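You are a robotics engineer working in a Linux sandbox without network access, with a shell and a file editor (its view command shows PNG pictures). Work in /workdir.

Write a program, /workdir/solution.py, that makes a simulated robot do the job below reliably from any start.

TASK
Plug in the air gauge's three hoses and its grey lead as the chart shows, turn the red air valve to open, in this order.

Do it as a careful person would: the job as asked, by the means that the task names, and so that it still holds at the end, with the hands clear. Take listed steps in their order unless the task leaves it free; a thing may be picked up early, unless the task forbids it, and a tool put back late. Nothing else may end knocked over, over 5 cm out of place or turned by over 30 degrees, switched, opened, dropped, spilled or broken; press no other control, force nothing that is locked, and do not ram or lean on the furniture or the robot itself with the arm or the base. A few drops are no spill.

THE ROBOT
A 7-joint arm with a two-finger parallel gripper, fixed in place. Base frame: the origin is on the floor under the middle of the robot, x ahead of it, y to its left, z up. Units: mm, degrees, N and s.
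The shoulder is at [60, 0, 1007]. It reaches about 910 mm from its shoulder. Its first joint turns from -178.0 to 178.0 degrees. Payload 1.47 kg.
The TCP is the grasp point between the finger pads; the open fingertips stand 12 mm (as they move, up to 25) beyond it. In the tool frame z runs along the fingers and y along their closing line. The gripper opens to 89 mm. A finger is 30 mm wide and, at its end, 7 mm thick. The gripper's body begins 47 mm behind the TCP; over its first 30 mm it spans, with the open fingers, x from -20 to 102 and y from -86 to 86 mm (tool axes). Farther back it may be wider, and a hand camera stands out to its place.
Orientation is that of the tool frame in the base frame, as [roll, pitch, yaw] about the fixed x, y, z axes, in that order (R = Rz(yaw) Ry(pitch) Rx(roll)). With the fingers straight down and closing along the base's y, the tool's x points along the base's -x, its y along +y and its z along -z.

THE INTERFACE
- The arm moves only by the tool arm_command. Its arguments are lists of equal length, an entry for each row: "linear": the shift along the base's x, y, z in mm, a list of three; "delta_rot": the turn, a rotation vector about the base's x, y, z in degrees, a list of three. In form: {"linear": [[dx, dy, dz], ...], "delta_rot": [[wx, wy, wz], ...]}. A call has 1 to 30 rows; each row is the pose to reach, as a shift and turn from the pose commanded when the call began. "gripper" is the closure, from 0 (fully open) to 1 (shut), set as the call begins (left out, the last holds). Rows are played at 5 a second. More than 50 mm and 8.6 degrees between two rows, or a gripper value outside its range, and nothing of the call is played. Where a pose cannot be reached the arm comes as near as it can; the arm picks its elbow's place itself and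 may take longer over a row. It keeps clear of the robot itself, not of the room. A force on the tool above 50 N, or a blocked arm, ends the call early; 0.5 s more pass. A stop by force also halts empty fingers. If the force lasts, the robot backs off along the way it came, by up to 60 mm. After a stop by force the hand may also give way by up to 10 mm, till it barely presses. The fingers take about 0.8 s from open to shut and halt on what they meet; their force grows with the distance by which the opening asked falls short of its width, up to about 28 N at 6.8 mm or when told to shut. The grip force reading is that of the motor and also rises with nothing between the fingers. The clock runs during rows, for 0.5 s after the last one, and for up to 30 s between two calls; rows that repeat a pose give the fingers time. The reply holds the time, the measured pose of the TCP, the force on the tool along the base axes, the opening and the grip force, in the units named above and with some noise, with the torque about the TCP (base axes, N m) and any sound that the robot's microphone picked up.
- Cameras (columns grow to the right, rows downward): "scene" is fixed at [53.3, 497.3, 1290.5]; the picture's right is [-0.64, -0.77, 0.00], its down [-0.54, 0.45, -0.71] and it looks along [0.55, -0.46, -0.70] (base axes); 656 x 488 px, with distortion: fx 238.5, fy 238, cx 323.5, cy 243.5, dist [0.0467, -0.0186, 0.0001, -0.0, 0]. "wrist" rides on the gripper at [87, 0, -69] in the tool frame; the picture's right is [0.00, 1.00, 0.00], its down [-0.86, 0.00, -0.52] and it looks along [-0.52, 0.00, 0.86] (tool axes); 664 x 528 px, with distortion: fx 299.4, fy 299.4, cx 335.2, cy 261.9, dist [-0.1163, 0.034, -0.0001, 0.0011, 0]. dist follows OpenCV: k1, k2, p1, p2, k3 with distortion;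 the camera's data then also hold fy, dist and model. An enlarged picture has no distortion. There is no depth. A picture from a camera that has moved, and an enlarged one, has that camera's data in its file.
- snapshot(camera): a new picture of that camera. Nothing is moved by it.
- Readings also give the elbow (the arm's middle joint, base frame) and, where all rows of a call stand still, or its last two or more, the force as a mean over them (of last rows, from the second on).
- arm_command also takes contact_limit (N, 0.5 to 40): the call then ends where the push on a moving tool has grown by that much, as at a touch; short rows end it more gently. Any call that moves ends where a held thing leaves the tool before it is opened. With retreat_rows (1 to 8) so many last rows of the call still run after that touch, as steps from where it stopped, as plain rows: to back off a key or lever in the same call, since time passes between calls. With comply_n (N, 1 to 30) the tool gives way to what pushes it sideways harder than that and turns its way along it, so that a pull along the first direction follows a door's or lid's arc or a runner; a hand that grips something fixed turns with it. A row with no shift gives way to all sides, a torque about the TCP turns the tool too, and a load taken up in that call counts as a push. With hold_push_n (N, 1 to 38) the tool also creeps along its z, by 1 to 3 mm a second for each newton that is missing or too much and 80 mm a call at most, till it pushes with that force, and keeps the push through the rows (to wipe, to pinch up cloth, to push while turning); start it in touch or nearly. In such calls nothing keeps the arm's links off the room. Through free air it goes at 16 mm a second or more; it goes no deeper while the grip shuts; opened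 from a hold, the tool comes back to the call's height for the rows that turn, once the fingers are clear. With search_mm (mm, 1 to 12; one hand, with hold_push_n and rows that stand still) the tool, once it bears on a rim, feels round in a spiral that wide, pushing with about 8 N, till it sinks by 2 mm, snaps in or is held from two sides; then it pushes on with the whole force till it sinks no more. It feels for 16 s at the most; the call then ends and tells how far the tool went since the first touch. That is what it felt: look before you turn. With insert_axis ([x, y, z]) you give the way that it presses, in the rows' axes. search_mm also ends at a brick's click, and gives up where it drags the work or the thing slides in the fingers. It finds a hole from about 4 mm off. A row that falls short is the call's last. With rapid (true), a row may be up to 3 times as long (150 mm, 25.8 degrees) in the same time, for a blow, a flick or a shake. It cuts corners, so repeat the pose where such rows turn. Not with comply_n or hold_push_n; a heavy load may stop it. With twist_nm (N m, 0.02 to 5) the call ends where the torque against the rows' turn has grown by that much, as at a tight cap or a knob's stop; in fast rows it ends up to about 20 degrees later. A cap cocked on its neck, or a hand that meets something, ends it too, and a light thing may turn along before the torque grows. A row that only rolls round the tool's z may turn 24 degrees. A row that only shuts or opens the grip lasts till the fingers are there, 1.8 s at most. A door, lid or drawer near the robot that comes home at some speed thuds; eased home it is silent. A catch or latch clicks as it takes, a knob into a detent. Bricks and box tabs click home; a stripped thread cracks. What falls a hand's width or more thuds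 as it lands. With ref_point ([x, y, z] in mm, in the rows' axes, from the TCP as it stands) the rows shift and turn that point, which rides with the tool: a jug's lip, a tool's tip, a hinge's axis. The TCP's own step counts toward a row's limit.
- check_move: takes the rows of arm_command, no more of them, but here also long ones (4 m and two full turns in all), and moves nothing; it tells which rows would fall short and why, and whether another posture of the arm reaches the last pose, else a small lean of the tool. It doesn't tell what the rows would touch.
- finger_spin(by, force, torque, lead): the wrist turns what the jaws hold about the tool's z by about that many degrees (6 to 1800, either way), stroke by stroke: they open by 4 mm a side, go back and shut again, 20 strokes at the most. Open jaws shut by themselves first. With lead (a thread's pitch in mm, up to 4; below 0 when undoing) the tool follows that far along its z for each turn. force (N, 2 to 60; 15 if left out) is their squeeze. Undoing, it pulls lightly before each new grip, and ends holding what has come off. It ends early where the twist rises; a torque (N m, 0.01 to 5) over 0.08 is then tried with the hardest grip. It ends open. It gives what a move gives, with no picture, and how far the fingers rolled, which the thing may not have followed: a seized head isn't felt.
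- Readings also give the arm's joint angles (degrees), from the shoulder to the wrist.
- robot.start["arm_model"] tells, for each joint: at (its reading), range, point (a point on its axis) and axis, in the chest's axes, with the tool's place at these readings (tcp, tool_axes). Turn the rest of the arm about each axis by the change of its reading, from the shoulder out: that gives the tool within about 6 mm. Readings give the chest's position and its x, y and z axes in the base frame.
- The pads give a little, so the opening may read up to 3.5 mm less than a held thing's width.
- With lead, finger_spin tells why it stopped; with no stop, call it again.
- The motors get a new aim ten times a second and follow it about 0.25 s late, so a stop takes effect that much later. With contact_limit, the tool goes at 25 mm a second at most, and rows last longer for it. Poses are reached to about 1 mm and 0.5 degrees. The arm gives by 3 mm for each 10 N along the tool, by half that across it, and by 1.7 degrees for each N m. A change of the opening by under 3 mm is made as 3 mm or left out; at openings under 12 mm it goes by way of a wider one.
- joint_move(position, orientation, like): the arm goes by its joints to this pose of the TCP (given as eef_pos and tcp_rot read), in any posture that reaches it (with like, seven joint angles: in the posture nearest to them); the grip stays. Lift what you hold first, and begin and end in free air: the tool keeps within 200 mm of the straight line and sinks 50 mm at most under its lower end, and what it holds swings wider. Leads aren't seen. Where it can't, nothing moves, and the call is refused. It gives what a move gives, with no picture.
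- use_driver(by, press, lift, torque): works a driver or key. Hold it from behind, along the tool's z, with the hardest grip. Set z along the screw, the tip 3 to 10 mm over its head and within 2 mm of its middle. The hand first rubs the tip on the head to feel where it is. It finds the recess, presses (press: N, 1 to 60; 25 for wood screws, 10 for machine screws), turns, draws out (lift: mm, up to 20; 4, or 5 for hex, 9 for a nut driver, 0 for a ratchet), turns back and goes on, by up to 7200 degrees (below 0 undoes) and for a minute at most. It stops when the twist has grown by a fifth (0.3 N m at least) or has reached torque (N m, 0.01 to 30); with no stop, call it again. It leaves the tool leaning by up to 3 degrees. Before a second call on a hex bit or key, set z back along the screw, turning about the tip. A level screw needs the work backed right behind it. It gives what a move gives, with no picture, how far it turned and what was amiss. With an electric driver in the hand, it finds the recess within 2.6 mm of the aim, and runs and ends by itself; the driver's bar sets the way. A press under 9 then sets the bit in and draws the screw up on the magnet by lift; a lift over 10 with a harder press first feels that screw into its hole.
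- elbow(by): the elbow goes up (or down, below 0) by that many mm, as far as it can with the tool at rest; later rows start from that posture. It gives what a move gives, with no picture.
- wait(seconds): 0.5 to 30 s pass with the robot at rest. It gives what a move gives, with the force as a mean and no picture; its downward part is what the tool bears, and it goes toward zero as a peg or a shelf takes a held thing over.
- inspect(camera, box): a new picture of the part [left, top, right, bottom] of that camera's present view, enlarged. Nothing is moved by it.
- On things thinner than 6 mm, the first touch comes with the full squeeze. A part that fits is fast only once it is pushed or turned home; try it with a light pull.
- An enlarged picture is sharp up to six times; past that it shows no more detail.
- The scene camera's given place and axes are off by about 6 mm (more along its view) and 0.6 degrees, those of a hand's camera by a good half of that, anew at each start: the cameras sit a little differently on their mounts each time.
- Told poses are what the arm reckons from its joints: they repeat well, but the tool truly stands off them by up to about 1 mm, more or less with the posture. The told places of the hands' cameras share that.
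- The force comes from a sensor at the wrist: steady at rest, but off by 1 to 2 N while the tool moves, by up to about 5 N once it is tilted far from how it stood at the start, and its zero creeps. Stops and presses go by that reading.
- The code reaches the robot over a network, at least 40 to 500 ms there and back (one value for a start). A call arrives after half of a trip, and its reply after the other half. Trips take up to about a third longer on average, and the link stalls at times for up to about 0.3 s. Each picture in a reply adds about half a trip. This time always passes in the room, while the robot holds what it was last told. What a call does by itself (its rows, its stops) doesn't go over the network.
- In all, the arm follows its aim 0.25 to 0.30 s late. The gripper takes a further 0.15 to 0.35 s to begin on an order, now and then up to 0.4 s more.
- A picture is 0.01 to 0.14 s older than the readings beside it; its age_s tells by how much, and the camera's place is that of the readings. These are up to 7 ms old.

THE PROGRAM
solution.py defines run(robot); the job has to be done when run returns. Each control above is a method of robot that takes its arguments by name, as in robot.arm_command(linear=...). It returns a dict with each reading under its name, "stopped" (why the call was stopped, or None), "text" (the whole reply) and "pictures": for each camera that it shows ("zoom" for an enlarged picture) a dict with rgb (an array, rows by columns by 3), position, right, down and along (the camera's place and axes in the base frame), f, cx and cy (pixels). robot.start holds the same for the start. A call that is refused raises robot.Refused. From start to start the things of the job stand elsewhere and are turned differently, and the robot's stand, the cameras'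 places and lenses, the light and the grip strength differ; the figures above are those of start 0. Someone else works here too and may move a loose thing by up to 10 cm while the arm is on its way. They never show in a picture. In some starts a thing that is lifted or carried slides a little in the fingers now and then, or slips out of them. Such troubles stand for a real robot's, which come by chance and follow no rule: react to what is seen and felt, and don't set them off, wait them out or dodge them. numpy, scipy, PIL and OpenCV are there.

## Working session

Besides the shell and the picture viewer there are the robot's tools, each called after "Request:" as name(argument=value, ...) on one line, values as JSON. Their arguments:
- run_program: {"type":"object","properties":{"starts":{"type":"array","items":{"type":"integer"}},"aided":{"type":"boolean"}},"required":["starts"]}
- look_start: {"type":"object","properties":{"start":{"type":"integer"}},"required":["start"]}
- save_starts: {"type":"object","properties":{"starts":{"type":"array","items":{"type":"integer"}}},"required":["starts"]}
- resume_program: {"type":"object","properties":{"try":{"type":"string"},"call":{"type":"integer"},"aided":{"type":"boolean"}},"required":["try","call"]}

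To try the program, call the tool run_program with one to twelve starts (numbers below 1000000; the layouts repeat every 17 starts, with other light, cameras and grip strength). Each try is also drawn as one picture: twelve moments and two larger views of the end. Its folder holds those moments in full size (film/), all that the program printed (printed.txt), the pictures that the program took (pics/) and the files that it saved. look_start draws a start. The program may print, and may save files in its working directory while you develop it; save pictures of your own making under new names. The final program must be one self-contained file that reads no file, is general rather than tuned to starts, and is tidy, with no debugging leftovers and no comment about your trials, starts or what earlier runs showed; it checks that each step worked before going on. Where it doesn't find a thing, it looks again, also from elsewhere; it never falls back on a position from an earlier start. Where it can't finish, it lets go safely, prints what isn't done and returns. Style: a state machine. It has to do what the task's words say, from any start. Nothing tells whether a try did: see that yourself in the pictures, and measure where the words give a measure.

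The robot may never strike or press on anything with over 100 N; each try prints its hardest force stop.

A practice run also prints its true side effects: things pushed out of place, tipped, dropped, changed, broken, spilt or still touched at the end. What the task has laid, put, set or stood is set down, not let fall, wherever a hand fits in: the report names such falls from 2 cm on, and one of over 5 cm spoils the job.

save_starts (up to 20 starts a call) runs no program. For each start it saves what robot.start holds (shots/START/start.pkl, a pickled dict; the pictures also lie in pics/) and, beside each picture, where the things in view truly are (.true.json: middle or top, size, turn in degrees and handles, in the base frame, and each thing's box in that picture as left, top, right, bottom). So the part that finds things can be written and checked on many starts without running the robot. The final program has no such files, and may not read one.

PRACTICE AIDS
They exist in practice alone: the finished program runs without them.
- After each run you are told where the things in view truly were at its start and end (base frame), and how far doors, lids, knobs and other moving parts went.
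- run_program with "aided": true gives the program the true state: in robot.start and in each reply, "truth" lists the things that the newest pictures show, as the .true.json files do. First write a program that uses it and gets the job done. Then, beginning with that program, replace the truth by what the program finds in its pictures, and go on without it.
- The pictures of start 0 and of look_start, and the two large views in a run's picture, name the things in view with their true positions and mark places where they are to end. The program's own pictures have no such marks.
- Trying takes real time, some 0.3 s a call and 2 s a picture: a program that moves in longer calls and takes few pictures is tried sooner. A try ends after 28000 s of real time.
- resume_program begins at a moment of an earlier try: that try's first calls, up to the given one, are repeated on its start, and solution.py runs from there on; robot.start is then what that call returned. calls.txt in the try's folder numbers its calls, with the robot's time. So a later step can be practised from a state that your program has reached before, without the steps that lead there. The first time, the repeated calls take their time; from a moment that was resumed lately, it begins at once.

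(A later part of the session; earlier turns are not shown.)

```bash
cd /workdir; sed -n 985,1330p solution.py
```

```text
MOST_TROUBLES = 45


class Hold:
    """How a plug sits in the fingers: its middle in the tool's axes from the fingertips,
    and the tool's angles at which it is level and points at the devices."""

    def __init__(self, middle, angles):
        self.middle, self.angles = middle, angles

    def pose_for(self, place):
        return place - attitude(*self.angles) @ self.middle, self.angles


class Job:
    """The state machine: each state is a method that returns the next one."""

    def __init__(self, robot):
        self.arm = Arm(robot)
        self.overviews = list(robot.start['pictures'].values())
        self.survey_pictures = []
        self.surveyed = self.touched = self.valve_open = False
        self.socket_error = np.zeros(3)     # where seated plugs were felt to be, from where the pictures put them
        self.bench = None
        self.gaps = {}                      # socket with a plug in it: how far that stands out from home
        self.allowed_gaps = {}              # socket whose plug was felt to be home: how far that may seem to stand out
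        self.snapped = set()                # sockets in which a plug was heard to snap in
        self.loose = {}                     # empty socket: the plug that is meant for it
        self.tries = collections.Counter()  # by the kind of chore and its socket
        self.bad_holds = []
        self.plug = self.socket = self.grasp = self.hold = self.lever = None
        self.searches = self.rounds = self.troubles = self.misses = self.valve_turns = 0

    def run(self):
        state = self.find_bench
        while state:
            try:
                state = state()
            except (Trouble, self.arm.robot.Refused) as trouble:
                print(f'{state.__name__}: {trouble}')
                self.troubles += 1
                state = self.recover if self.troubles < MOST_TROUBLES + 3 else self.report

    # ------------------------------------------------------------ getting the lie of things

    def find_bench(self):
        frame, quality = find_row(self.overviews)
        if quality < 0.65:
            return self.look_round
        self.arm.frame = frame
        return self.look_over

    def look_round(self):
        """Take more pictures of the room, from near the robot."""
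        arm = self.arm
        self.searches += 1
        if self.searches > MOST_SEARCHES:
            return self.report
        arm.frame, self.overviews = Frame(), []
        for outward in (0, -40, 0, 40, 80):
            outward += 3 * self.searches
            arm.travel(arm.shoulder + 430 * heading(outward) + 120 * UP, (outward, 40, 0))
            self.overviews.append(arm.picture())
        self.overviews.append(arm.picture('scene'))
        return self.find_bench

    def look_over(self):
        """Place the row better from high up, where an error in its first placing does no harm."""
        arm, pictures = self.arm, []
        self.searches += 1
        if self.searches > MOST_SEARCHES:
            return self.report
        arm.unfold(vec(200, -140, 320), (90, 20, 0))
        for place, angles in OVERVIEW_POSES:
            arm.aim_camera(vec(*place), angles)
            pictures.append(arm.picture())
        frame, quality = find_row(pictures)
        if quality < 0.65:
            return self.look_round
        ends = grid((0, 550), (0,), (0,))
        change = np.linalg.norm(frame.to_base(ends) - arm.frame.to_base(ends), axis=1).max()
        arm.frame = frame
        return self.survey if change < 40 else self.look_over

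    def survey(self):
        """Measure the row of sockets, and the camera's mount with it, from several sides."""
        arm = self.arm
        arm.unfold(vec(200, -160, 220), (90, 10, 0))
        elsewhere = len(self.survey_pictures) * vec(1, -1.5, 1)
        for place, angles in SURVEY_POSES:
            arm.aim_camera(place + elsewhere, angles)
            self.survey_pictures.append(arm.picture())
        frame, mount = arm.frame, arm.mount
        for slack in (30, 6):
            frame, mount, sightings = fit_bench(self.survey_pictures, frame, mount, slack)
        if sightings < 12:
            return self.look_over
        arm.frame, arm.mount, self.surveyed = frame, mount, True
        return self.look

    def views_from(self, poses):
        arm, views = self.arm, []
        arm.untwist()
        for place, angles in poses[::1 if arm.tip[0] < 270 else -1]:
            arm.aim_camera(vec(*place), angles)
            arm.idle_force = arm.force + arm.rest_force
            views.append(arm.view())
            arm.untwist()
        return views

    def take_stock(self, views):
        """Note what is in the sockets and what lies loose; true if every plug is accounted for."""
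        fronts = BenchMap(views, (-60, -200), (610, 0), 1.0, level=SOCKET_HEIGHT)
        gaps = {socket: fronts.seat_gap(socket, colour) for colour, pair in WIRING.items() for socket in pair}
        self.gaps = {socket: gap for socket, gap in gaps.items() if gap is not None}
        self.bench = BenchMap(views, (-380, -300), (920, 110), 1.25, self.gaps)
        self.loose = {}
        for colour, sockets in WIRING.items():
            empty = [socket for socket in sockets if socket not in self.gaps]
            plugs = [p for p in self.bench.plugs(colour) if len(p.cord) > 5][:len(empty)] if empty else []
            plugs.sort(key=lambda p: p.place[0])
            if len(plugs) < len(empty) and plugs and plugs[0].cord[-1, 0] < plugs[0].place[0]:
                empty = empty[1:]
            self.loose.update({socket: plug.uncurled(socket) for socket, plug in zip(empty, plugs)})
        return len(self.gaps) + len(self.loose) == len(SOCKETS)

    def infer_the_rest(self):
        """Follow the cords of plugs that do not show from their other ends."""
        for colour, sockets in WIRING.items():
            for socket, other in (sockets, sockets[::-1]):
                known = Plug(colour, seat(other), 90) if other in self.gaps else self.loose.get(other)
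                if known and socket not in self.gaps and socket not in self.loose:
                    known.cord = self.bench.trace(known)
                    if len(known.cord) > 5:
                        self.loose[socket] = known.far_end().uncurled(socket)

    def look(self):
        self.rounds += 1
        views = self.views_from(LOOK_POSES)
        if not self.take_stock(views) and not self.take_stock(views + self.views_from(SPARE_LOOK_POSES)):
            self.infer_the_rest()
        return self.choose if self.touched else self.touch_bench

    def touch_bench(self):
        """Feel for the bench top, which tells the height of the sockets better than pictures do."""
        arm, angles = self.arm, vec(90, 9, 0)
        tip = Planner(arm, self.bench, self.gaps).bare_spot() + corner_drop(attitude(*angles), 17) * UP
        arm.travel(tip + 24 * UP, angles, opening=17)
        met = arm.touch_down(tip, beyond=8)
        level = arm.tip[2] - corner_drop(arm.axes, 17)
        if not met or level > 3.6 + self.troubles:
            raise Trouble('the bench top is not where the pictures put it')
        arm.frame, arm.mount, _ = fit_bench(self.survey_pictures, arm.frame, arm.mount, 6, arm.frame.origin[2] + level)
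        self.touched = True
        return self.choose

    # ------------------------------------------------------------ deciding

    @staticmethod
    def partner(socket):
        return next(other for pair in WIRING.values() if socket in pair for other in pair if other != socket)

    def outer_side(self, socket):
        """1 for the right-hand socket of a cord, -1 for its left-hand one."""
        return math.copysign(1, SOCKETS[socket] - SOCKETS[self.partner(socket)])

    def unfinished(self):
        """Sockets with no plug that was both felt to go home and is still seen to be."""
        return [socket for socket in SOCKETS
                if socket not in self.allowed_gaps or self.gaps.get(socket, math.inf) > self.allowed_gaps[socket]]

    def overshoot(self, socket):
        """How far the inner end of a left-hand hose has to be drawn back to lie before its socket."""
        if socket not in INNER_ENDS[2:] or socket not in self.loose:
            return 0
        beyond = self.loose[socket].place[0] - SOCKETS[socket]
        return beyond if beyond > 28 else 0

    def stubborn(self, socket):
        """How often the plug for this socket has had to be shifted."""
        return self.tries['shift', socket]

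    def clutter_borne(self, socket):
        return 25 + 20 * min(self.stubborn(socket), 3)

    def neighbours(self, socket):
        """Sockets of the other loose plugs that lie, with the start of their cords, against the plug for this one."""
        plug = self.loose[socket]
        return [other for other, near in self.loose.items() if near.colour != plug.colour
                and span(np.vstack([near.place, near.cord[:25]]) - plug.at(-10)).min() < 28]

    def has_strayed(self, socket):
        """Whether the plug for this socket lies beyond its cord's plugged end, where other cords would fence it in."""
        other = self.partner(socket)
        return other in self.gaps and (self.loose[socket].place[0] - SOCKETS[other]) * self.outer_side(socket) < 0

    def place_in_queue(self, socket):
        """Inner ends first, unless their cords would bar the way of others; stubborn plugs wait a while."""
        waiting = (self.tries['pick', socket] + self.tries['shift', socket]) // 6 + 2 * (socket == OUTER_ENDS[-1])
        if socket in OUTER_ENDS:
            if self.has_strayed(socket) and waiting < 3:
                return 0, -1, 0
            return waiting, len(SOCKETS) + OUTER_ENDS.index(socket), 0
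        ways = [sorted((plug.place[0], SOCKETS[other])) for other, plug in self.loose.items()
                if other in INNER_ENDS and other != socket]
        return waiting, sum(low - 22 < SOCKETS[socket] < high + 22 for low, high in ways), INNER_ENDS.index(socket)

    def chores(self, planner):
        """What could be done next, the most pressing first: its kind, socket, state and grasp."""
        queue = sorted(self.loose, key=self.place_in_queue)
        plugs = [(socket, self.loose[socket]) for socket in queue]
        for socket, plug in plugs:
            if plug.place[1] < self.bench.edge:
                yield 'haul', socket, self.haul, planner.grasp_to_shift(plug, -100 * self.outer_side(socket))
        for socket, plug in plugs:
            sags_over = self.partner(socket) in self.gaps and plug.cord[:, 1].min() < self.bench.edge + 8
            if sags_over and self.tries['pick', socket] < 2:
                yield 'pick', socket, self.pick, planner.grasp_to_plug_in(plug, self.clutter_borne(socket))
            if plug.place[1] < self.bench.edge + 35 and self.tries['rescue', socket] < 3:
                yield 'rescue', socket, self.shift, planner.grasp_to_shift(plug)
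        for socket, plug in plugs:
            if self.overshoot(self.partner(socket)) and self.tries['pull', socket] < 4:
                yield 'pull', socket, self.shift, planner.grasp_to_shift(plug)
        for socket, plug in plugs[1:]:
            walled_in = plug.place[1] > -45 and np.abs(plug.cord[:25, 0] - SOCKETS[queue[0]]).min() < 55
            if walled_in and self.tries['rescue', socket] < 3:
                yield 'rescue', socket, self.shift, planner.grasp_to_shift(plug)
        for socket, plug in plugs:
            yield 'pick', socket, self.pick, planner.grasp_to_plug_in(plug, self.clutter_borne(socket))
            if self.stubborn(socket) > self.tries['clear', socket]:
                self.tries['clear', socket] += 1
                for other in self.neighbours(socket):
                    yield 'shift', other, self.shift, planner.grasp_to_shift(self.loose[other])
            yield 'shift', socket, self.shift, planner.grasp_to_shift(plug)

    def choose(self):
        if not self.unfinished():
            return self.report if self.valve_open else self.look_at_valve
        if self.rounds > MOST_ROUNDS or self.troubles > MOST_TROUBLES:
            return self.report
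        self.misses = 0
        self.socket = next((socket for socket in self.unfinished() if socket in self.gaps), None)
        if self.socket:
            return self.take_in_socket
        for kind, socket, state, grasp in self.chores(Planner(self.arm, self.bench, self.gaps, self.bad_holds)):
            if grasp:
                self.socket, self.plug, self.grasp = socket, grasp.plug, grasp
                self.tries[kind, socket] += 1
                return state
        self.bad_holds.clear()
        self.troubles += 5
        raise Trouble('no plug is to be had')

    # ------------------------------------------------------------ taking and moving plugs

    def look_closely(self):
        """A map of the planned hold's surroundings, from straight above it."""
        arm, grasp = self.arm, self.grasp
        for yaw in (grasp.angles[0], bearing(grasp.point - arm.shoulder)):
            camera, angles = vec(*grasp.point[:2], 205), vec(yaw, 12, grasp.angles[2] / 2)
            axes = attitude(*angles)
            while clearance(camera + (FINGERTIP - CAMERA + hand_points(30)) @ axes.T).min() < 12:
                camera[2] += 10
            if arm.spare_reach(camera + axes @ (FINGERTIP - CAMERA), axes) > -5:
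                break
        arm.aim_camera(camera, angles, grasp.opening)
        if arm.untwist():
            arm.unfold(vec(camera[0], min(camera[1], LANE), 280), (90, 10, 0))
            arm.aim_camera(camera, angles, grasp.opening)
        if np.linalg.norm(arm.tip - camera - axes @ (FINGERTIP - CAMERA)) > 60:
            self.spoil_hold('cannot get over the plug', 40)
        return BenchMap([arm.view()], grasp.point[:2] - 110, grasp.point[:2] + 110, 0.7, self.gaps)

    def spoil_hold(self, reason, radius=12):
        self.bad_holds.append((self.grasp.point, radius))
        raise Trouble(reason)

    def close_on(self, grasp):
        """Come down on the bench round a plug or cord and shut the fingers."""
        arm, over = self.arm, grasp.tip + 24 * UP
        height = arm.tip[2] if abs(arm.angles[0] - grasp.angles[0]) > 35 else 60
        path = [(grasp.tip + height * UP, grasp.angles), (over, grasp.angles)]
        if not arm.reaches(path + [(grasp.tip, grasp.angles)]):
            self.spoil_hold('the hold is out of reach', 40)
        if not arm.follow(path, opening=grasp.opening):
            self.spoil_hold('stopped on the way down')
        arm.settle(over, grasp.angles, within=1.0)
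        if np.linalg.norm(arm.tip - over) > 3 or np.abs(arm.angles - grasp.angles).max() > 3:
            self.spoil_hold('the hand does not get to the hold', 40)
        arm.touch_down(grasp.tip)
        if arm.tip[2] - corner_drop(arm.axes, grasp.opening) > 7:
            self.spoil_hold('the fingers came down on something')
        arm.nudge(rest=4, opening=0)

    def holds_plug(self):
        return PLUG_WIDTHS[0] < self.arm.opening < PLUG_WIDTHS[1]

    def pick(self):
        arm = self.arm
        close = self.look_closely()
        found = [p for p in close.plugs(self.plug.colour) if np.linalg.norm(p.place - self.plug.place) < 30]
        if not found:
            raise Trouble(f'the {self.plug.colour} plug is no longer where it was')
        self.plug = found[0].uncurled(self.socket)
        self.grasp = (Planner(arm, close, self.gaps).grasp_to_plug_in(self.plug, self.clutter_borne(self.socket) + 20)
                      or self.spoil_hold('no clear hold on the plug'))
        self.close_on(self.grasp)
        if not self.holds_plug():
            raise Trouble(f'the fingers shut to {arm.opening:.1f} mm')
        self.hold = Hold(arm.axes.T @ (self.plug.place - arm.tip) * (1, 0, 1), vec(90, arm.angles[1], 0))
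        return self.carry

    def lean_to_reach(self):
        """Roll the hold until the arm reaches the socket with it."""
        for roll in (0, -5, -10, -15, -20, -25):
            self.hold.angles[2] = roll
            tip, angles = self.hold.pose_for(seat(self.socket) + 6 * INWARD)
            if self.arm.spare_reach(tip, attitude(*angles)) > 22:
                break

    def carry(self):
        arm = self.arm
        self.lean_to_reach()
        tip, angles = self.hold.pose_for(vec(SOCKETS[self.socket], LANE, CARRY_HEIGHT))
        lifted = vec(*arm.tip[:2], tip[2])
        path = [(lifted, arm.angles), (vec(lifted[0], min(lifted[1], tip[1]), tip[2]), arm.angles), (tip, angles)]
        low, high = sorted((lifted[0], tip[0]))
        may_snag = any(low < SOCKETS[socket] < high for socket in self.gaps)
        if not arm.follow(path, step=25, **({'contact_limit': 15.0} if may_snag else {})) and self.holds_plug():
            raise Trouble('stopped on the way to the socket')
        return self.take_aim

    def take_aim(self):
        """See how the plug sits in the fingers now."""
        arm, hold = self.arm, self.hold
        if not self.holds_plug():
            raise Trouble('the plug has left the fingers')
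        fit = EdgeFit(arm.view_of_fingers(), arm.tip, arm.axes, self.plug.colour)
        pose, score = fit.best(hold.middle, hold.angles[1])
        if score < 0.4:
            raise Trouble('cannot make out the plug in the fingers')
        self.hold = Hold(pose[:3], vec(90 - pose[4], pose[3] - 0.5, 0))
        self.lean_to_reach()
        tip, angles = self.hold.pose_for(seat(self.socket))
        hand = tip + hand_points(arm.opening) @ attitude(*angles).T
        if angles[1] > 27 or abs(pose[4]) > 8 or clearance(hand, self.gaps).min() < 0:
```

Request:
run_program(starts=[700,701,702,706,707,708,713,717,718,723,725,730])

```text
start 700: the program ran to its end; ended at 864 s after 494 calls; force stops 0; side effects: none; picture: runs/043_start700/film.png
truly, at the start (base frame, mm): blue hose middle [441.0, 168.0, 743.0]; blue hose plug middle [271.0, 328.0, 747.0], turned 47.0 degrees; blue hose plug middle [611.0, 7.0, 747.0], turned 47.0 degrees; red hose middle [405.0, 329.0, 743.0]; red hose plug middle [219.0, 470.0, 747.0], turned 53.0 degrees; red hose plug middle [591.0, 187.0, 747.0], turned 53.0 degrees; yellow hose middle [572.0, -52.0, 743.0]; yellow hose plug middle [417.0, 123.0, 747.0], turned 42.0 degrees; yellow hose plug middle [728.0, -227.0, 747.0], turned 42.0 degrees; grey lead middle [689.0, 23.0, 743.0]; grey lead plug middle [495.0, 153.0, 747.0], turned 56.0 degrees; grey lead plug middle [884.0, -107.0, 747.0], turned 56.0 degrees; red air valve middle [450.0, 486.0, 825.0], turned to 0.0 degrees (shut 0.0, open 90.0)
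truly, at the end (base frame, mm): blue hose middle [357.0, 261.0, 760.0]; blue hose plug middle [373.0, 409.0, 780.0], turned -45.0 degrees; blue hose plug middle [509.0, 272.0, 780.0], turned 135.0 degrees; red hose middle [412.0, 203.0, 758.0]; red hose plug middle [444.0, 338.0, 780.0], turned -44.0 degrees; red hose plug middle [548.0, 233.0, 780.0], turned 135.0 degrees; yellow hose middle [565.0, 44.0, 761.0]; yellow hose plug middle [626.0, 156.0, 780.0], turned -45.0 degrees; yellow hose plug middle [692.0, 90.0, 780.0], turned 136.0 degrees; grey lead middle [597.0, 32.0, 759.0]; grey lead plug middle [587.0, 195.0, 780.0], turned -45.0 degrees; grey lead plug middle [762.0, 20.0, 780.0], turned 135.0 degrees; red air valve middle [451.0, 485.0, 825.0], turned to 90.0 degrees (shut 0.0, open 90.0)
truly, parts that move: red air valve turns from 0 (shut) to 90 (open) degrees: 0 at the start, 0 to 90 on the way, 90 at the end
all is plugged in and the air is on

start 701: the program ran to its end; ended at 912 s after 459 calls; force stops 0; side effects: none; picture: runs/043_start701/film.png
truly, at the start (base frame, mm): blue hose middle [98.0, 338.0, 743.0]; blue hose plug middle [-134.0, 308.0, 747.0], turned 97.0 degrees; blue hose plug middle [330.0, 368.0, 747.0], turned 97.0 degrees; red hose middle [220.0, 450.0, 743.0]; red hose plug middle [-14.0, 455.0, 747.0], turned 89.0 degrees; red hose plug middle [454.0, 444.0, 747.0], turned 89.0 degrees; yellow hose middle [386.0, 392.0, 743.0]; yellow hose plug middle [153.0, 399.0, 747.0], turned 84.0 degrees; yellow hose plug middle [618.0, 385.0, 747.0], turned 83.0 degrees; grey lead middle [495.0, 389.0, 745.0]; grey lead plug middle [280.0, 470.0, 748.0], turned 58.0 degrees; grey lead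 plug middle [726.0, 367.0, 747.0], turned 92.0 degrees; red air valve middle [24.0, 612.0, 825.0], turned to 0.0 degrees (shut 0.0, open 90.0)
truly, at the end (base frame, mm): blue hose middle [120.0, 386.0, 760.0]; blue hose plug middle [26.0, 503.0, 780.0], turned 2.0 degrees; blue hose plug middle [218.0, 503.0, 780.0], turned -180.0 degrees; red hose middle [197.0, 385.0, 759.0]; red hose plug middle [125.0, 503.0, 780.0], turned 0.0 degrees; red hose plug middle [273.0, 503.0, 780.0], turned -180.0 degrees; yellow hose middle [419.0, 381.0, 760.0]; yellow hose plug middle [383.0, 503.0, 780.0], turned 0.0 degrees; yellow hose plug middle [475.0, 503.0, 780.0], turned -180.0 degrees; grey lead middle [451.0, 393.0, 761.0]; grey lead plug middle [328.0, 503.0, 780.0], turned -1.0 degrees; grey lead plug middle [575.0, 503.0, 780.0], turned 180.0 degrees; red air valve middle [26.0, 612.0, 825.0], turned to 90.0 degrees (shut 0.0, open 90.0)
truly, parts that move: red air valve turns from 0 (shut) to 90 (open) degrees: 0 at the start, 0 to 90 on the way, 90 at the end
shift: the hold is out of reach
all is plugged in and the air is on

start 702: the program ran to its end; ended at 912 s after 517 calls; force stops 0; side effects: none; picture: runs/043_start702/film.png
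truly, at the start (base frame, mm): blue hose middle [355.0, 249.0, 743.0]; blue hose plug middle [168.0, 390.0, 747.0], turned 52.0 degrees; blue hose plug middle [547.0, 114.0, 747.0], turned 53.0 degrees; red hose middle [410.0, 340.0, 743.0]; red hose plug middle [234.0, 494.0, 747.0], turned 49.0 degrees; red hose plug middle [585.0, 185.0, 747.0], turned 49.0 degrees; yellow hose middle [557.0, 81.0, 743.0]; yellow hose plug middle [432.0, 279.0, 747.0], turned 32.0 degrees; yellow hose plug middle [682.0, -117.0, 747.0], turned 32.0 degrees; grey lead middle [644.0, 34.0, 743.0]; grey lead plug middle [495.0, 214.0, 747.0], turned 40.0 degrees; grey lead plug middle [794.0, -146.0, 747.0], turned 40.0 degrees; red air valve middle [485.0, 522.0, 825.0], turned to 0.0 degrees (shut 0.0, open 90.0)
truly, at the end (base frame, mm): blue hose middle [393.0, 295.0, 760.0]; blue hose plug middle [408.0, 444.0, 780.0], turned -45.0 degrees; blue hose plug middle [545.0, 308.0, 780.0], turned 135.0 degrees; red hose middle [447.0, 238.0, 758.0]; red hose plug middle [479.0, 373.0, 780.0], turned -45.0 degrees; red hose plug middle [584.0, 269.0, 780.0], turned 135.0 degrees; yellow hose middle [613.0, 74.0, 773.0]; yellow hose plug middle [661.0, 191.0, 780.0], turned -46.0 degrees; yellow hose plug middle [727.0, 126.0, 780.0], turned -45.0 degrees; grey lead middle [633.0, 68.0, 759.0]; grey lead plug middle [622.0, 230.0, 780.0], turned -45.0 degrees; grey lead plug middle [797.0, 55.0, 780.0], turned 135.0 degrees; red air valve middle [486.0, 520.0, 825.0], turned to 90.0 degrees (shut 0.0, open 90.0)
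truly, parts that move: red air valve turns from 0 (shut) to 90 (open) degrees: 0 at the start, 0 to 90 on the way, 90 at the end
all is plugged in and the air is on

start 706: the program ran to its end; ended at 759 s after 486 calls; force stops 0; side effects: none; picture: runs/043_start706/film.png
truly, at the start (base frame, mm): blue hose middle [235.0, 409.0, 743.0]; blue hose plug middle [2.0, 394.0, 747.0], turned 94.0 degrees; blue hose plug middle [469.0, 424.0, 747.0], turned 94.0 degrees; red hose middle [10.0, 538.0, 743.0]; red hose plug middle [-219.0, 587.0, 747.0], turned 78.0 degrees; red hose plug middle [239.0, 488.0, 747.0], turned 78.0 degrees; yellow hose middle [577.0, 481.0, 743.0]; yellow hose plug middle [349.0, 533.0, 747.0], turned 77.0 degrees; yellow hose plug middle [805.0, 428.0, 747.0], turned 77.0 degrees; grey lead middle [373.0, 469.0, 743.0]; grey lead plug middle [139.0, 482.0, 747.0], turned 87.0 degrees; grey lead plug middle [606.0, 456.0, 747.0], turned 87.0 degrees; red air valve middle [24.0, 662.0, 825.0], turned to 0.0 degrees (shut 0.0, open 90.0)
truly, at the end (base frame, mm): blue hose middle [119.0, 437.0, 761.0]; blue hose plug middle [25.0, 553.0, 780.0], turned -1.0 degrees; blue hose plug middle [218.0, 553.0, 780.0], turned -180.0 degrees; red hose middle [197.0, 435.0, 759.0]; red hose plug middle [125.0, 553.0, 780.0], turned 0.0 degrees; red hose plug middle [273.0, 553.0, 780.0], turned 180.0 degrees; yellow hose middle [408.0, 435.0, 760.0]; yellow hose plug middle [383.0, 553.0, 780.0], turned 0.0 degrees; yellow hose plug middle [475.0, 553.0, 780.0], turned 180.0 degrees; grey lead middle [450.0, 445.0, 759.0]; grey lead plug middle [328.0, 551.0, 780.0], turned 0.0 degrees; grey lead plug middle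 [575.0, 553.0, 780.0], turned -180.0 degrees; red air valve middle [26.0, 662.0, 825.0], turned to 90.0 degrees (shut 0.0, open 90.0)
truly, parts that move: red air valve turns from 0 (shut) to 90 (open) degrees: 0 at the start, 0 to 90 on the way, 90 at the end
take_aim: the plug has left the fingers
all is plugged in and the air is on

start 707: the program ran to its end; ended at 962 s after 594 calls; force stops 0; side effects: none; picture: runs/043_start707/film.png
truly, at the start (base frame, mm): blue hose middle [214.0, 365.0, 745.0]; blue hose plug middle [-19.0, 390.0, 747.0], turned 86.0 degrees; blue hose plug middle [446.0, 336.0, 747.0], turned 84.0 degrees; red hose middle [99.0, 462.0, 743.0]; red hose plug middle [-134.0, 435.0, 747.0], turned 96.0 degrees; red hose plug middle [331.0, 487.0, 747.0], turned 96.0 degrees; yellow hose middle [487.0, 380.0, 744.0]; yellow hose plug middle [271.0, 460.0, 747.0], turned 60.0 degrees; yellow hose plug middle [717.0, 342.0, 747.0], turned 85.0 degrees; grey lead middle [367.0, 387.0, 743.0]; grey lead plug middle [140.0, 337.0, 747.0], turned 98.0 degrees; grey lead plug middle [595.0, 439.0, 747.0], turned 102.0 degrees; red air valve middle [24.0, 612.0, 825.0], turned to 0.0 degrees (shut 0.0, open 90.0)
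truly, at the end (base frame, mm): blue hose middle [124.0, 386.0, 763.0]; blue hose plug middle [25.0, 503.0, 780.0], turned -2.0 degrees; blue hose plug middle [218.0, 503.0, 780.0], turned -180.0 degrees; red hose middle [191.0, 385.0, 765.0]; red hose plug middle [125.0, 503.0, 780.0], turned -1.0 degrees; red hose plug middle [273.0, 503.0, 780.0], turned -180.0 degrees; yellow hose middle [419.0, 381.0, 761.0]; yellow hose plug middle [383.0, 503.0, 780.0], turned 0.0 degrees; yellow hose plug middle [476.0, 503.0, 780.0], turned -179.0 degrees; grey lead middle [449.0, 395.0, 759.0]; grey lead plug middle [328.0, 503.0, 780.0], turned 0.0 degrees; grey lead plug middle [575.0, 503.0, 780.0], turned 180.0 degrees; red air valve middle [26.0, 612.0, 825.0], turned to 90.0 degrees (shut 0.0, open 90.0)
truly, parts that move: red air valve turns from 0 (shut) to 90 (open) degrees: 0 at the start, 0 to 90 on the way, 90 at the end
all is plugged in and the air is on

start 708: the program ran to its end; ended at 803 s after 451 calls; force stops 0; side effects: none; picture: runs/043_start708/film.png
truly, at the start (base frame, mm): blue hose middle [489.0, -8.0, 743.0]; blue hose plug middle [495.0, 226.0, 747.0], turned -1.0 degrees; blue hose plug middle [484.0, -242.0, 747.0], turned -1.0 degrees; red hose middle [462.0, -189.0, 743.0]; red hose plug middle [469.0, 45.0, 747.0], turned -2.0 degrees; red hose plug middle [455.0, -423.0, 747.0], turned -2.0 degrees; yellow hose middle [356.0, -470.0, 743.0]; yellow hose plug middle [337.0, -237.0, 747.0], turned 5.0 degrees; yellow hose plug middle [375.0, -703.0, 747.0], turned 5.0 degrees; grey lead middle [432.0, -411.0, 743.0]; grey lead plug middle [417.0, -178.0, 747.0], turned 4.0 degrees; grey lead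 plug middle [446.0, -645.0, 747.0], turned 4.0 degrees; red air valve middle [612.0, 26.0, 825.0], turned to 0.0 degrees (shut 0.0, open 90.0)
truly, at the end (base frame, mm): blue hose middle [387.0, -70.0, 760.0]; blue hose plug middle [503.0, 25.0, 780.0], turned -91.0 degrees; blue hose plug middle [503.0, -167.0, 780.0], turned 90.0 degrees; red hose middle [384.0, -147.0, 760.0]; red hose plug middle [503.0, -75.0, 780.0], turned -90.0 degrees; red hose plug middle [503.0, -222.0, 780.0], turned 90.0 degrees; yellow hose middle [381.0, -367.0, 761.0]; yellow hose plug middle [503.0, -332.0, 780.0], turned -91.0 degrees; yellow hose plug middle [503.0, -425.0, 780.0], turned 90.0 degrees; grey lead middle [396.0, -399.0, 758.0]; grey lead plug middle [503.0, -277.0, 780.0], turned -90.0 degrees; grey lead plug middle [503.0, -525.0, 780.0], turned 90.0 degrees; red air valve middle [612.0, 24.0, 825.0], turned to 90.0 degrees (shut 0.0, open 90.0)
truly, parts that move: red air valve turns from 0 (shut) to 90 (open) degrees: 0 at the start, 0 to 90 on the way, 90 at the end
all is plugged in and the air is on

start 713: the program ran to its end; ended at 733 s after 436 calls; force stops 0; side effects: none; picture: runs/043_start713/film.png
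truly, at the start (base frame, mm): blue hose middle [366.0, -139.0, 743.0]; blue hose plug middle [365.0, 95.0, 747.0], turned 0.0 degrees; blue hose plug middle [367.0, -373.0, 747.0], turned 0.0 degrees; red hose middle [452.0, -174.0, 743.0]; red hose plug middle [421.0, 58.0, 747.0], turned 8.0 degrees; red hose plug middle [483.0, -406.0, 747.0], turned 8.0 degrees; yellow hose middle [424.0, -471.0, 743.0]; yellow hose plug middle [433.0, -237.0, 747.0], turned -2.0 degrees; yellow hose plug middle [415.0, -705.0, 747.0], turned -2.0 degrees; grey lead middle [399.0, -338.0, 743.0]; grey lead plug middle [400.0, -104.0, 747.0], turned 0.0 degrees; grey lead plug middle [396.0, -572.0, 747.0], turned 0.0 degrees; red air valve middle [612.0, 26.0, 825.0], turned to 0.0 degrees (shut 0.0, open 90.0)
truly, at the end (base frame, mm): blue hose middle [387.0, -69.0, 761.0]; blue hose plug middle [503.0, 25.0, 780.0], turned -90.0 degrees; blue hose plug middle [503.0, -167.0, 780.0], turned 90.0 degrees; red hose middle [386.0, -145.0, 759.0]; red hose plug middle [503.0, -74.0, 780.0], turned -92.0 degrees; red hose plug middle [503.0, -222.0, 780.0], turned 90.0 degrees; yellow hose middle [381.0, -381.0, 760.0]; yellow hose plug middle [503.0, -332.0, 780.0], turned -91.0 degrees; yellow hose plug middle [503.0, -425.0, 780.0], turned 91.0 degrees; grey lead middle [394.0, -399.0, 765.0]; grey lead plug middle [503.0, -277.0, 780.0], turned -90.0 degrees; grey lead plug middle [503.0, -525.0, 780.0], turned 90.0 degrees; red air valve middle [612.0, 24.0, 825.0], turned to 90.0 degrees (shut 0.0, open 90.0)
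truly, parts that move: red air valve turns from 0 (shut) to 90 (open) degrees: 0 at the start, 0 to 90 on the way, 90 at the end
all is plugged in and the air is on

start 717: the program ran to its end; ended at 764 s after 485 calls; force stops 0; side effects: none; picture: runs/043_start717/film.png
truly, at the start (base frame, mm): blue hose middle [441.0, 168.0, 743.0]; blue hose plug middle [271.0, 328.0, 747.0], turned 47.0 degrees; blue hose plug middle [611.0, 7.0, 747.0], turned 47.0 degrees; red hose middle [405.0, 329.0, 743.0]; red hose plug middle [219.0, 470.0, 747.0], turned 53.0 degrees; red hose plug middle [591.0, 187.0, 747.0], turned 53.0 degrees; yellow hose middle [572.0, -52.0, 743.0]; yellow hose plug middle [417.0, 123.0, 747.0], turned 42.0 degrees; yellow hose plug middle [728.0, -227.0, 747.0], turned 42.0 degrees; grey lead middle [689.0, 23.0, 743.0]; grey lead plug middle [495.0, 153.0, 747.0], turned 56.0 degrees; grey lead plug middle [884.0, -107.0, 747.0], turned 56.0 degrees; red air valve middle [450.0, 486.0, 825.0], turned to 0.0 degrees (shut 0.0, open 90.0)
truly, at the end (base frame, mm): blue hose middle [358.0, 260.0, 760.0]; blue hose plug middle [373.0, 409.0, 780.0], turned -45.0 degrees; blue hose plug middle [509.0, 273.0, 780.0], turned 135.0 degrees; red hose middle [411.0, 204.0, 759.0]; red hose plug middle [444.0, 338.0, 780.0], turned -46.0 degrees; red hose plug middle [548.0, 233.0, 780.0], turned 135.0 degrees; yellow hose middle [565.0, 44.0, 761.0]; yellow hose plug middle [626.0, 156.0, 780.0], turned -45.0 degrees; yellow hose plug middle [692.0, 90.0, 780.0], turned 136.0 degrees; grey lead middle [596.0, 32.0, 758.0]; grey lead plug middle [587.0, 194.0, 780.0], turned -45.0 degrees; grey lead plug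 middle [762.0, 20.0, 780.0], turned 135.0 degrees; red air valve middle [451.0, 485.0, 825.0], turned to 90.0 degrees (shut 0.0, open 90.0)
truly, parts that move: red air valve turns from 0 (shut) to 90 (open) degrees: 0 at the start, 0 to 90 on the way, 90 at the end
all is plugged in and the air is on

start 718: the program ran to its end; ended at 720 s after 460 calls; force stops 0; side effects: none; picture: runs/043_start718/film.png
truly, at the start (base frame, mm): blue hose middle [98.0, 338.0, 743.0]; blue hose plug middle [-134.0, 308.0, 747.0], turned 97.0 degrees; blue hose plug middle [330.0, 368.0, 747.0], turned 97.0 degrees; red hose middle [220.0, 450.0, 743.0]; red hose plug middle [-14.0, 455.0, 747.0], turned 89.0 degrees; red hose plug middle [454.0, 444.0, 747.0], turned 89.0 degrees; yellow hose middle [386.0, 392.0, 743.0]; yellow hose plug middle [153.0, 399.0, 747.0], turned 84.0 degrees; yellow hose plug middle [618.0, 385.0, 747.0], turned 83.0 degrees; grey lead middle [495.0, 389.0, 745.0]; grey lead plug middle [280.0, 470.0, 748.0], turned 58.0 degrees; grey lead plug middle [726.0, 367.0, 747.0], turned 92.0 degrees; red air valve middle [24.0, 612.0, 825.0], turned to 0.0 degrees (shut 0.0, open 90.0)
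truly, at the end (base frame, mm): blue hose middle [119.0, 387.0, 760.0]; blue hose plug middle [25.0, 503.0, 780.0], turned 0.0 degrees; blue hose plug middle [218.0, 503.0, 780.0], turned -180.0 degrees; red hose middle [198.0, 385.0, 759.0]; red hose plug middle [125.0, 503.0, 780.0], turned 0.0 degrees; red hose plug middle [273.0, 503.0, 780.0], turned -180.0 degrees; yellow hose middle [418.0, 381.0, 760.0]; yellow hose plug middle [383.0, 503.0, 780.0], turned 0.0 degrees; yellow hose plug middle [475.0, 503.0, 780.0], turned -180.0 degrees; grey lead middle [451.0, 393.0, 761.0]; grey lead plug middle [328.0, 503.0, 780.0], turned -1.0 degrees; grey lead plug middle [575.0, 503.0, 780.0], turned -179.0 degrees; red air valve middle [26.0, 612.0, 825.0], turned to 90.0 degrees (shut 0.0, open 90.0)
truly, parts that move: red air valve turns from 0 (shut) to 90 (open) degrees: 0 at the start, 0 to 90 on the way, 90 at the end
shift: the hold is out of reach
all is plugged in and the air is on

start 723: the program ran to its end; ended at 739 s after 475 calls; force stops 0; side effects: none; picture: runs/043_start723/film.png
truly, at the start (base frame, mm): blue hose middle [235.0, 409.0, 743.0]; blue hose plug middle [2.0, 394.0, 747.0], turned 94.0 degrees; blue hose plug middle [469.0, 424.0, 747.0], turned 94.0 degrees; red hose middle [10.0, 538.0, 743.0]; red hose plug middle [-219.0, 587.0, 747.0], turned 78.0 degrees; red hose plug middle [239.0, 488.0, 747.0], turned 78.0 degrees; yellow hose middle [577.0, 481.0, 743.0]; yellow hose plug middle [349.0, 533.0, 747.0], turned 77.0 degrees; yellow hose plug middle [805.0, 428.0, 747.0], turned 77.0 degrees; grey lead middle [373.0, 469.0, 743.0]; grey lead plug middle [139.0, 482.0, 747.0], turned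 87.0 degrees; grey lead plug middle [606.0, 456.0, 747.0], turned 87.0 degrees; red air valve middle [24.0, 662.0, 825.0], turned to 0.0 degrees (shut 0.0, open 90.0)
truly, at the end (base frame, mm): blue hose middle [119.0, 437.0, 760.0]; blue hose plug middle [25.0, 553.0, 780.0], turned 0.0 degrees; blue hose plug middle [218.0, 553.0, 780.0], turned -180.0 degrees; red hose middle [198.0, 435.0, 759.0]; red hose plug middle [125.0, 552.0, 780.0], turned 0.0 degrees; red hose plug middle [273.0, 553.0, 780.0], turned -180.0 degrees; yellow hose middle [411.0, 433.0, 760.0]; yellow hose plug middle [383.0, 553.0, 780.0], turned 0.0 degrees; yellow hose plug middle [475.0, 553.0, 780.0], turned -180.0 degrees; grey lead middle [451.0, 445.0, 758.0]; grey lead plug middle [328.0, 553.0, 780.0], turned 0.0 degrees; grey lead plug middle [575.0, 553.0, 780.0], turned -180.0 degrees; red air valve middle [26.0, 662.0, 825.0], turned to 90.0 degrees (shut 0.0, open 90.0)
truly, parts that move: red air valve turns from 0 (shut) to 90 (open) degrees: 0 at the start, 0 to 90 on the way, 90 at the end
all is plugged in and the air is on

start 725: the program ran to its end; ended at 881 s after 563 calls; force stops 0; side effects: none; picture: runs/043_start725/film.png
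truly, at the start (base frame, mm): blue hose middle [489.0, -8.0, 743.0]; blue hose plug middle [495.0, 226.0, 747.0], turned -1.0 degrees; blue hose plug middle [484.0, -242.0, 747.0], turned -1.0 degrees; red hose middle [462.0, -189.0, 743.0]; red hose plug middle [469.0, 45.0, 747.0], turned -2.0 degrees; red hose plug middle [455.0, -423.0, 747.0], turned -2.0 degrees; yellow hose middle [356.0, -470.0, 743.0]; yellow hose plug middle [337.0, -237.0, 747.0], turned 5.0 degrees; yellow hose plug middle [375.0, -703.0, 747.0], turned 5.0 degrees; grey lead middle [432.0, -411.0, 743.0]; grey lead plug middle [417.0, -178.0, 747.0], turned 4.0 degrees; grey lead plug middle [446.0, -645.0, 747.0], turned 4.0 degrees; red air valve middle [612.0, 26.0, 825.0], turned to 0.0 degrees (shut 0.0, open 90.0)
truly, at the end (base frame, mm): blue hose middle [387.0, -71.0, 759.0]; blue hose plug middle [503.0, 25.0, 780.0], turned -90.0 degrees; red hose middle [384.0, -147.0, 760.0]; red hose plug middle [503.0, -222.0, 780.0], turned 90.0 degrees; yellow hose middle [380.0, -369.0, 763.0]; yellow hose plug middle [503.0, -332.0, 780.0], turned -91.0 degrees; yellow hose plug middle [503.0, -425.0, 780.0], turned 91.0 degrees; grey lead middle [395.0, -399.0, 758.0]; grey lead plug middle [503.0, -277.0, 780.0], turned -90.0 degrees; grey lead plug middle [503.0, -525.0, 779.0], turned 91.0 degrees; red air valve middle [612.0, 24.0, 825.0], turned to 90.0 degrees (shut 0.0, open 90.0)
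truly, parts that move: red air valve turns from 0 (shut) to 90 (open) degrees: 0 at the start, 0 to 90 on the way, 90 at the end
take_aim: the plug has left the fingers
all is plugged in and the air is on

start 730: the program ran to its end; ended at 720 s after 438 calls; force stops 0; side effects: none; picture: runs/043_start730/film.png
truly, at the start (base frame, mm): blue hose middle [366.0, -139.0, 743.0]; blue hose plug middle [365.0, 95.0, 747.0], turned 0.0 degrees; blue hose plug middle [367.0, -373.0, 747.0], turned 0.0 degrees; red hose middle [452.0, -174.0, 743.0]; red hose plug middle [421.0, 58.0, 747.0], turned 8.0 degrees; red hose plug middle [483.0, -406.0, 747.0], turned 8.0 degrees; yellow hose middle [424.0, -471.0, 743.0]; yellow hose plug middle [433.0, -237.0, 747.0], turned -2.0 degrees; grey lead middle [399.0, -338.0, 743.0]; grey lead plug middle [400.0, -104.0, 747.0], turned 0.0 degrees; grey lead plug middle [396.0, -572.0, 747.0], turned 0.0 degrees; red air valve middle [612.0, 26.0, 825.0], turned to 0.0 degrees (shut 0.0, open 90.0)
truly, at the end (base frame, mm): blue hose middle [387.0, -70.0, 760.0]; blue hose plug middle [503.0, 25.0, 780.0], turned -90.0 degrees; blue hose plug middle [503.0, -167.0, 780.0], turned 90.0 degrees; red hose middle [385.0, -147.0, 759.0]; red hose plug middle [503.0, -75.0, 780.0], turned -90.0 degrees; red hose plug middle [503.0, -222.0, 780.0], turned 90.0 degrees; yellow hose middle [381.0, -380.0, 759.0]; yellow hose plug middle [503.0, -332.0, 780.0], turned -90.0 degrees; yellow hose plug middle [503.0, -425.0, 780.0], turned 90.0 degrees; grey lead middle [394.0, -399.0, 765.0]; grey lead plug middle [503.0, -277.0, 780.0], turned -90.0 degrees; grey lead plug middle [503.0, -525.0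, 780.0], turned 90.0 degrees; red air valve middle [612.0, 24.0, 825.0], turned to 90.0 degrees (shut 0.0, open 90.0)
truly, parts that move: red air valve turns from 0 (shut) to 90 (open) degrees: 0 at the start, 0 to 90 on the way, 90 at the end
all is plugged in and the air is on
```

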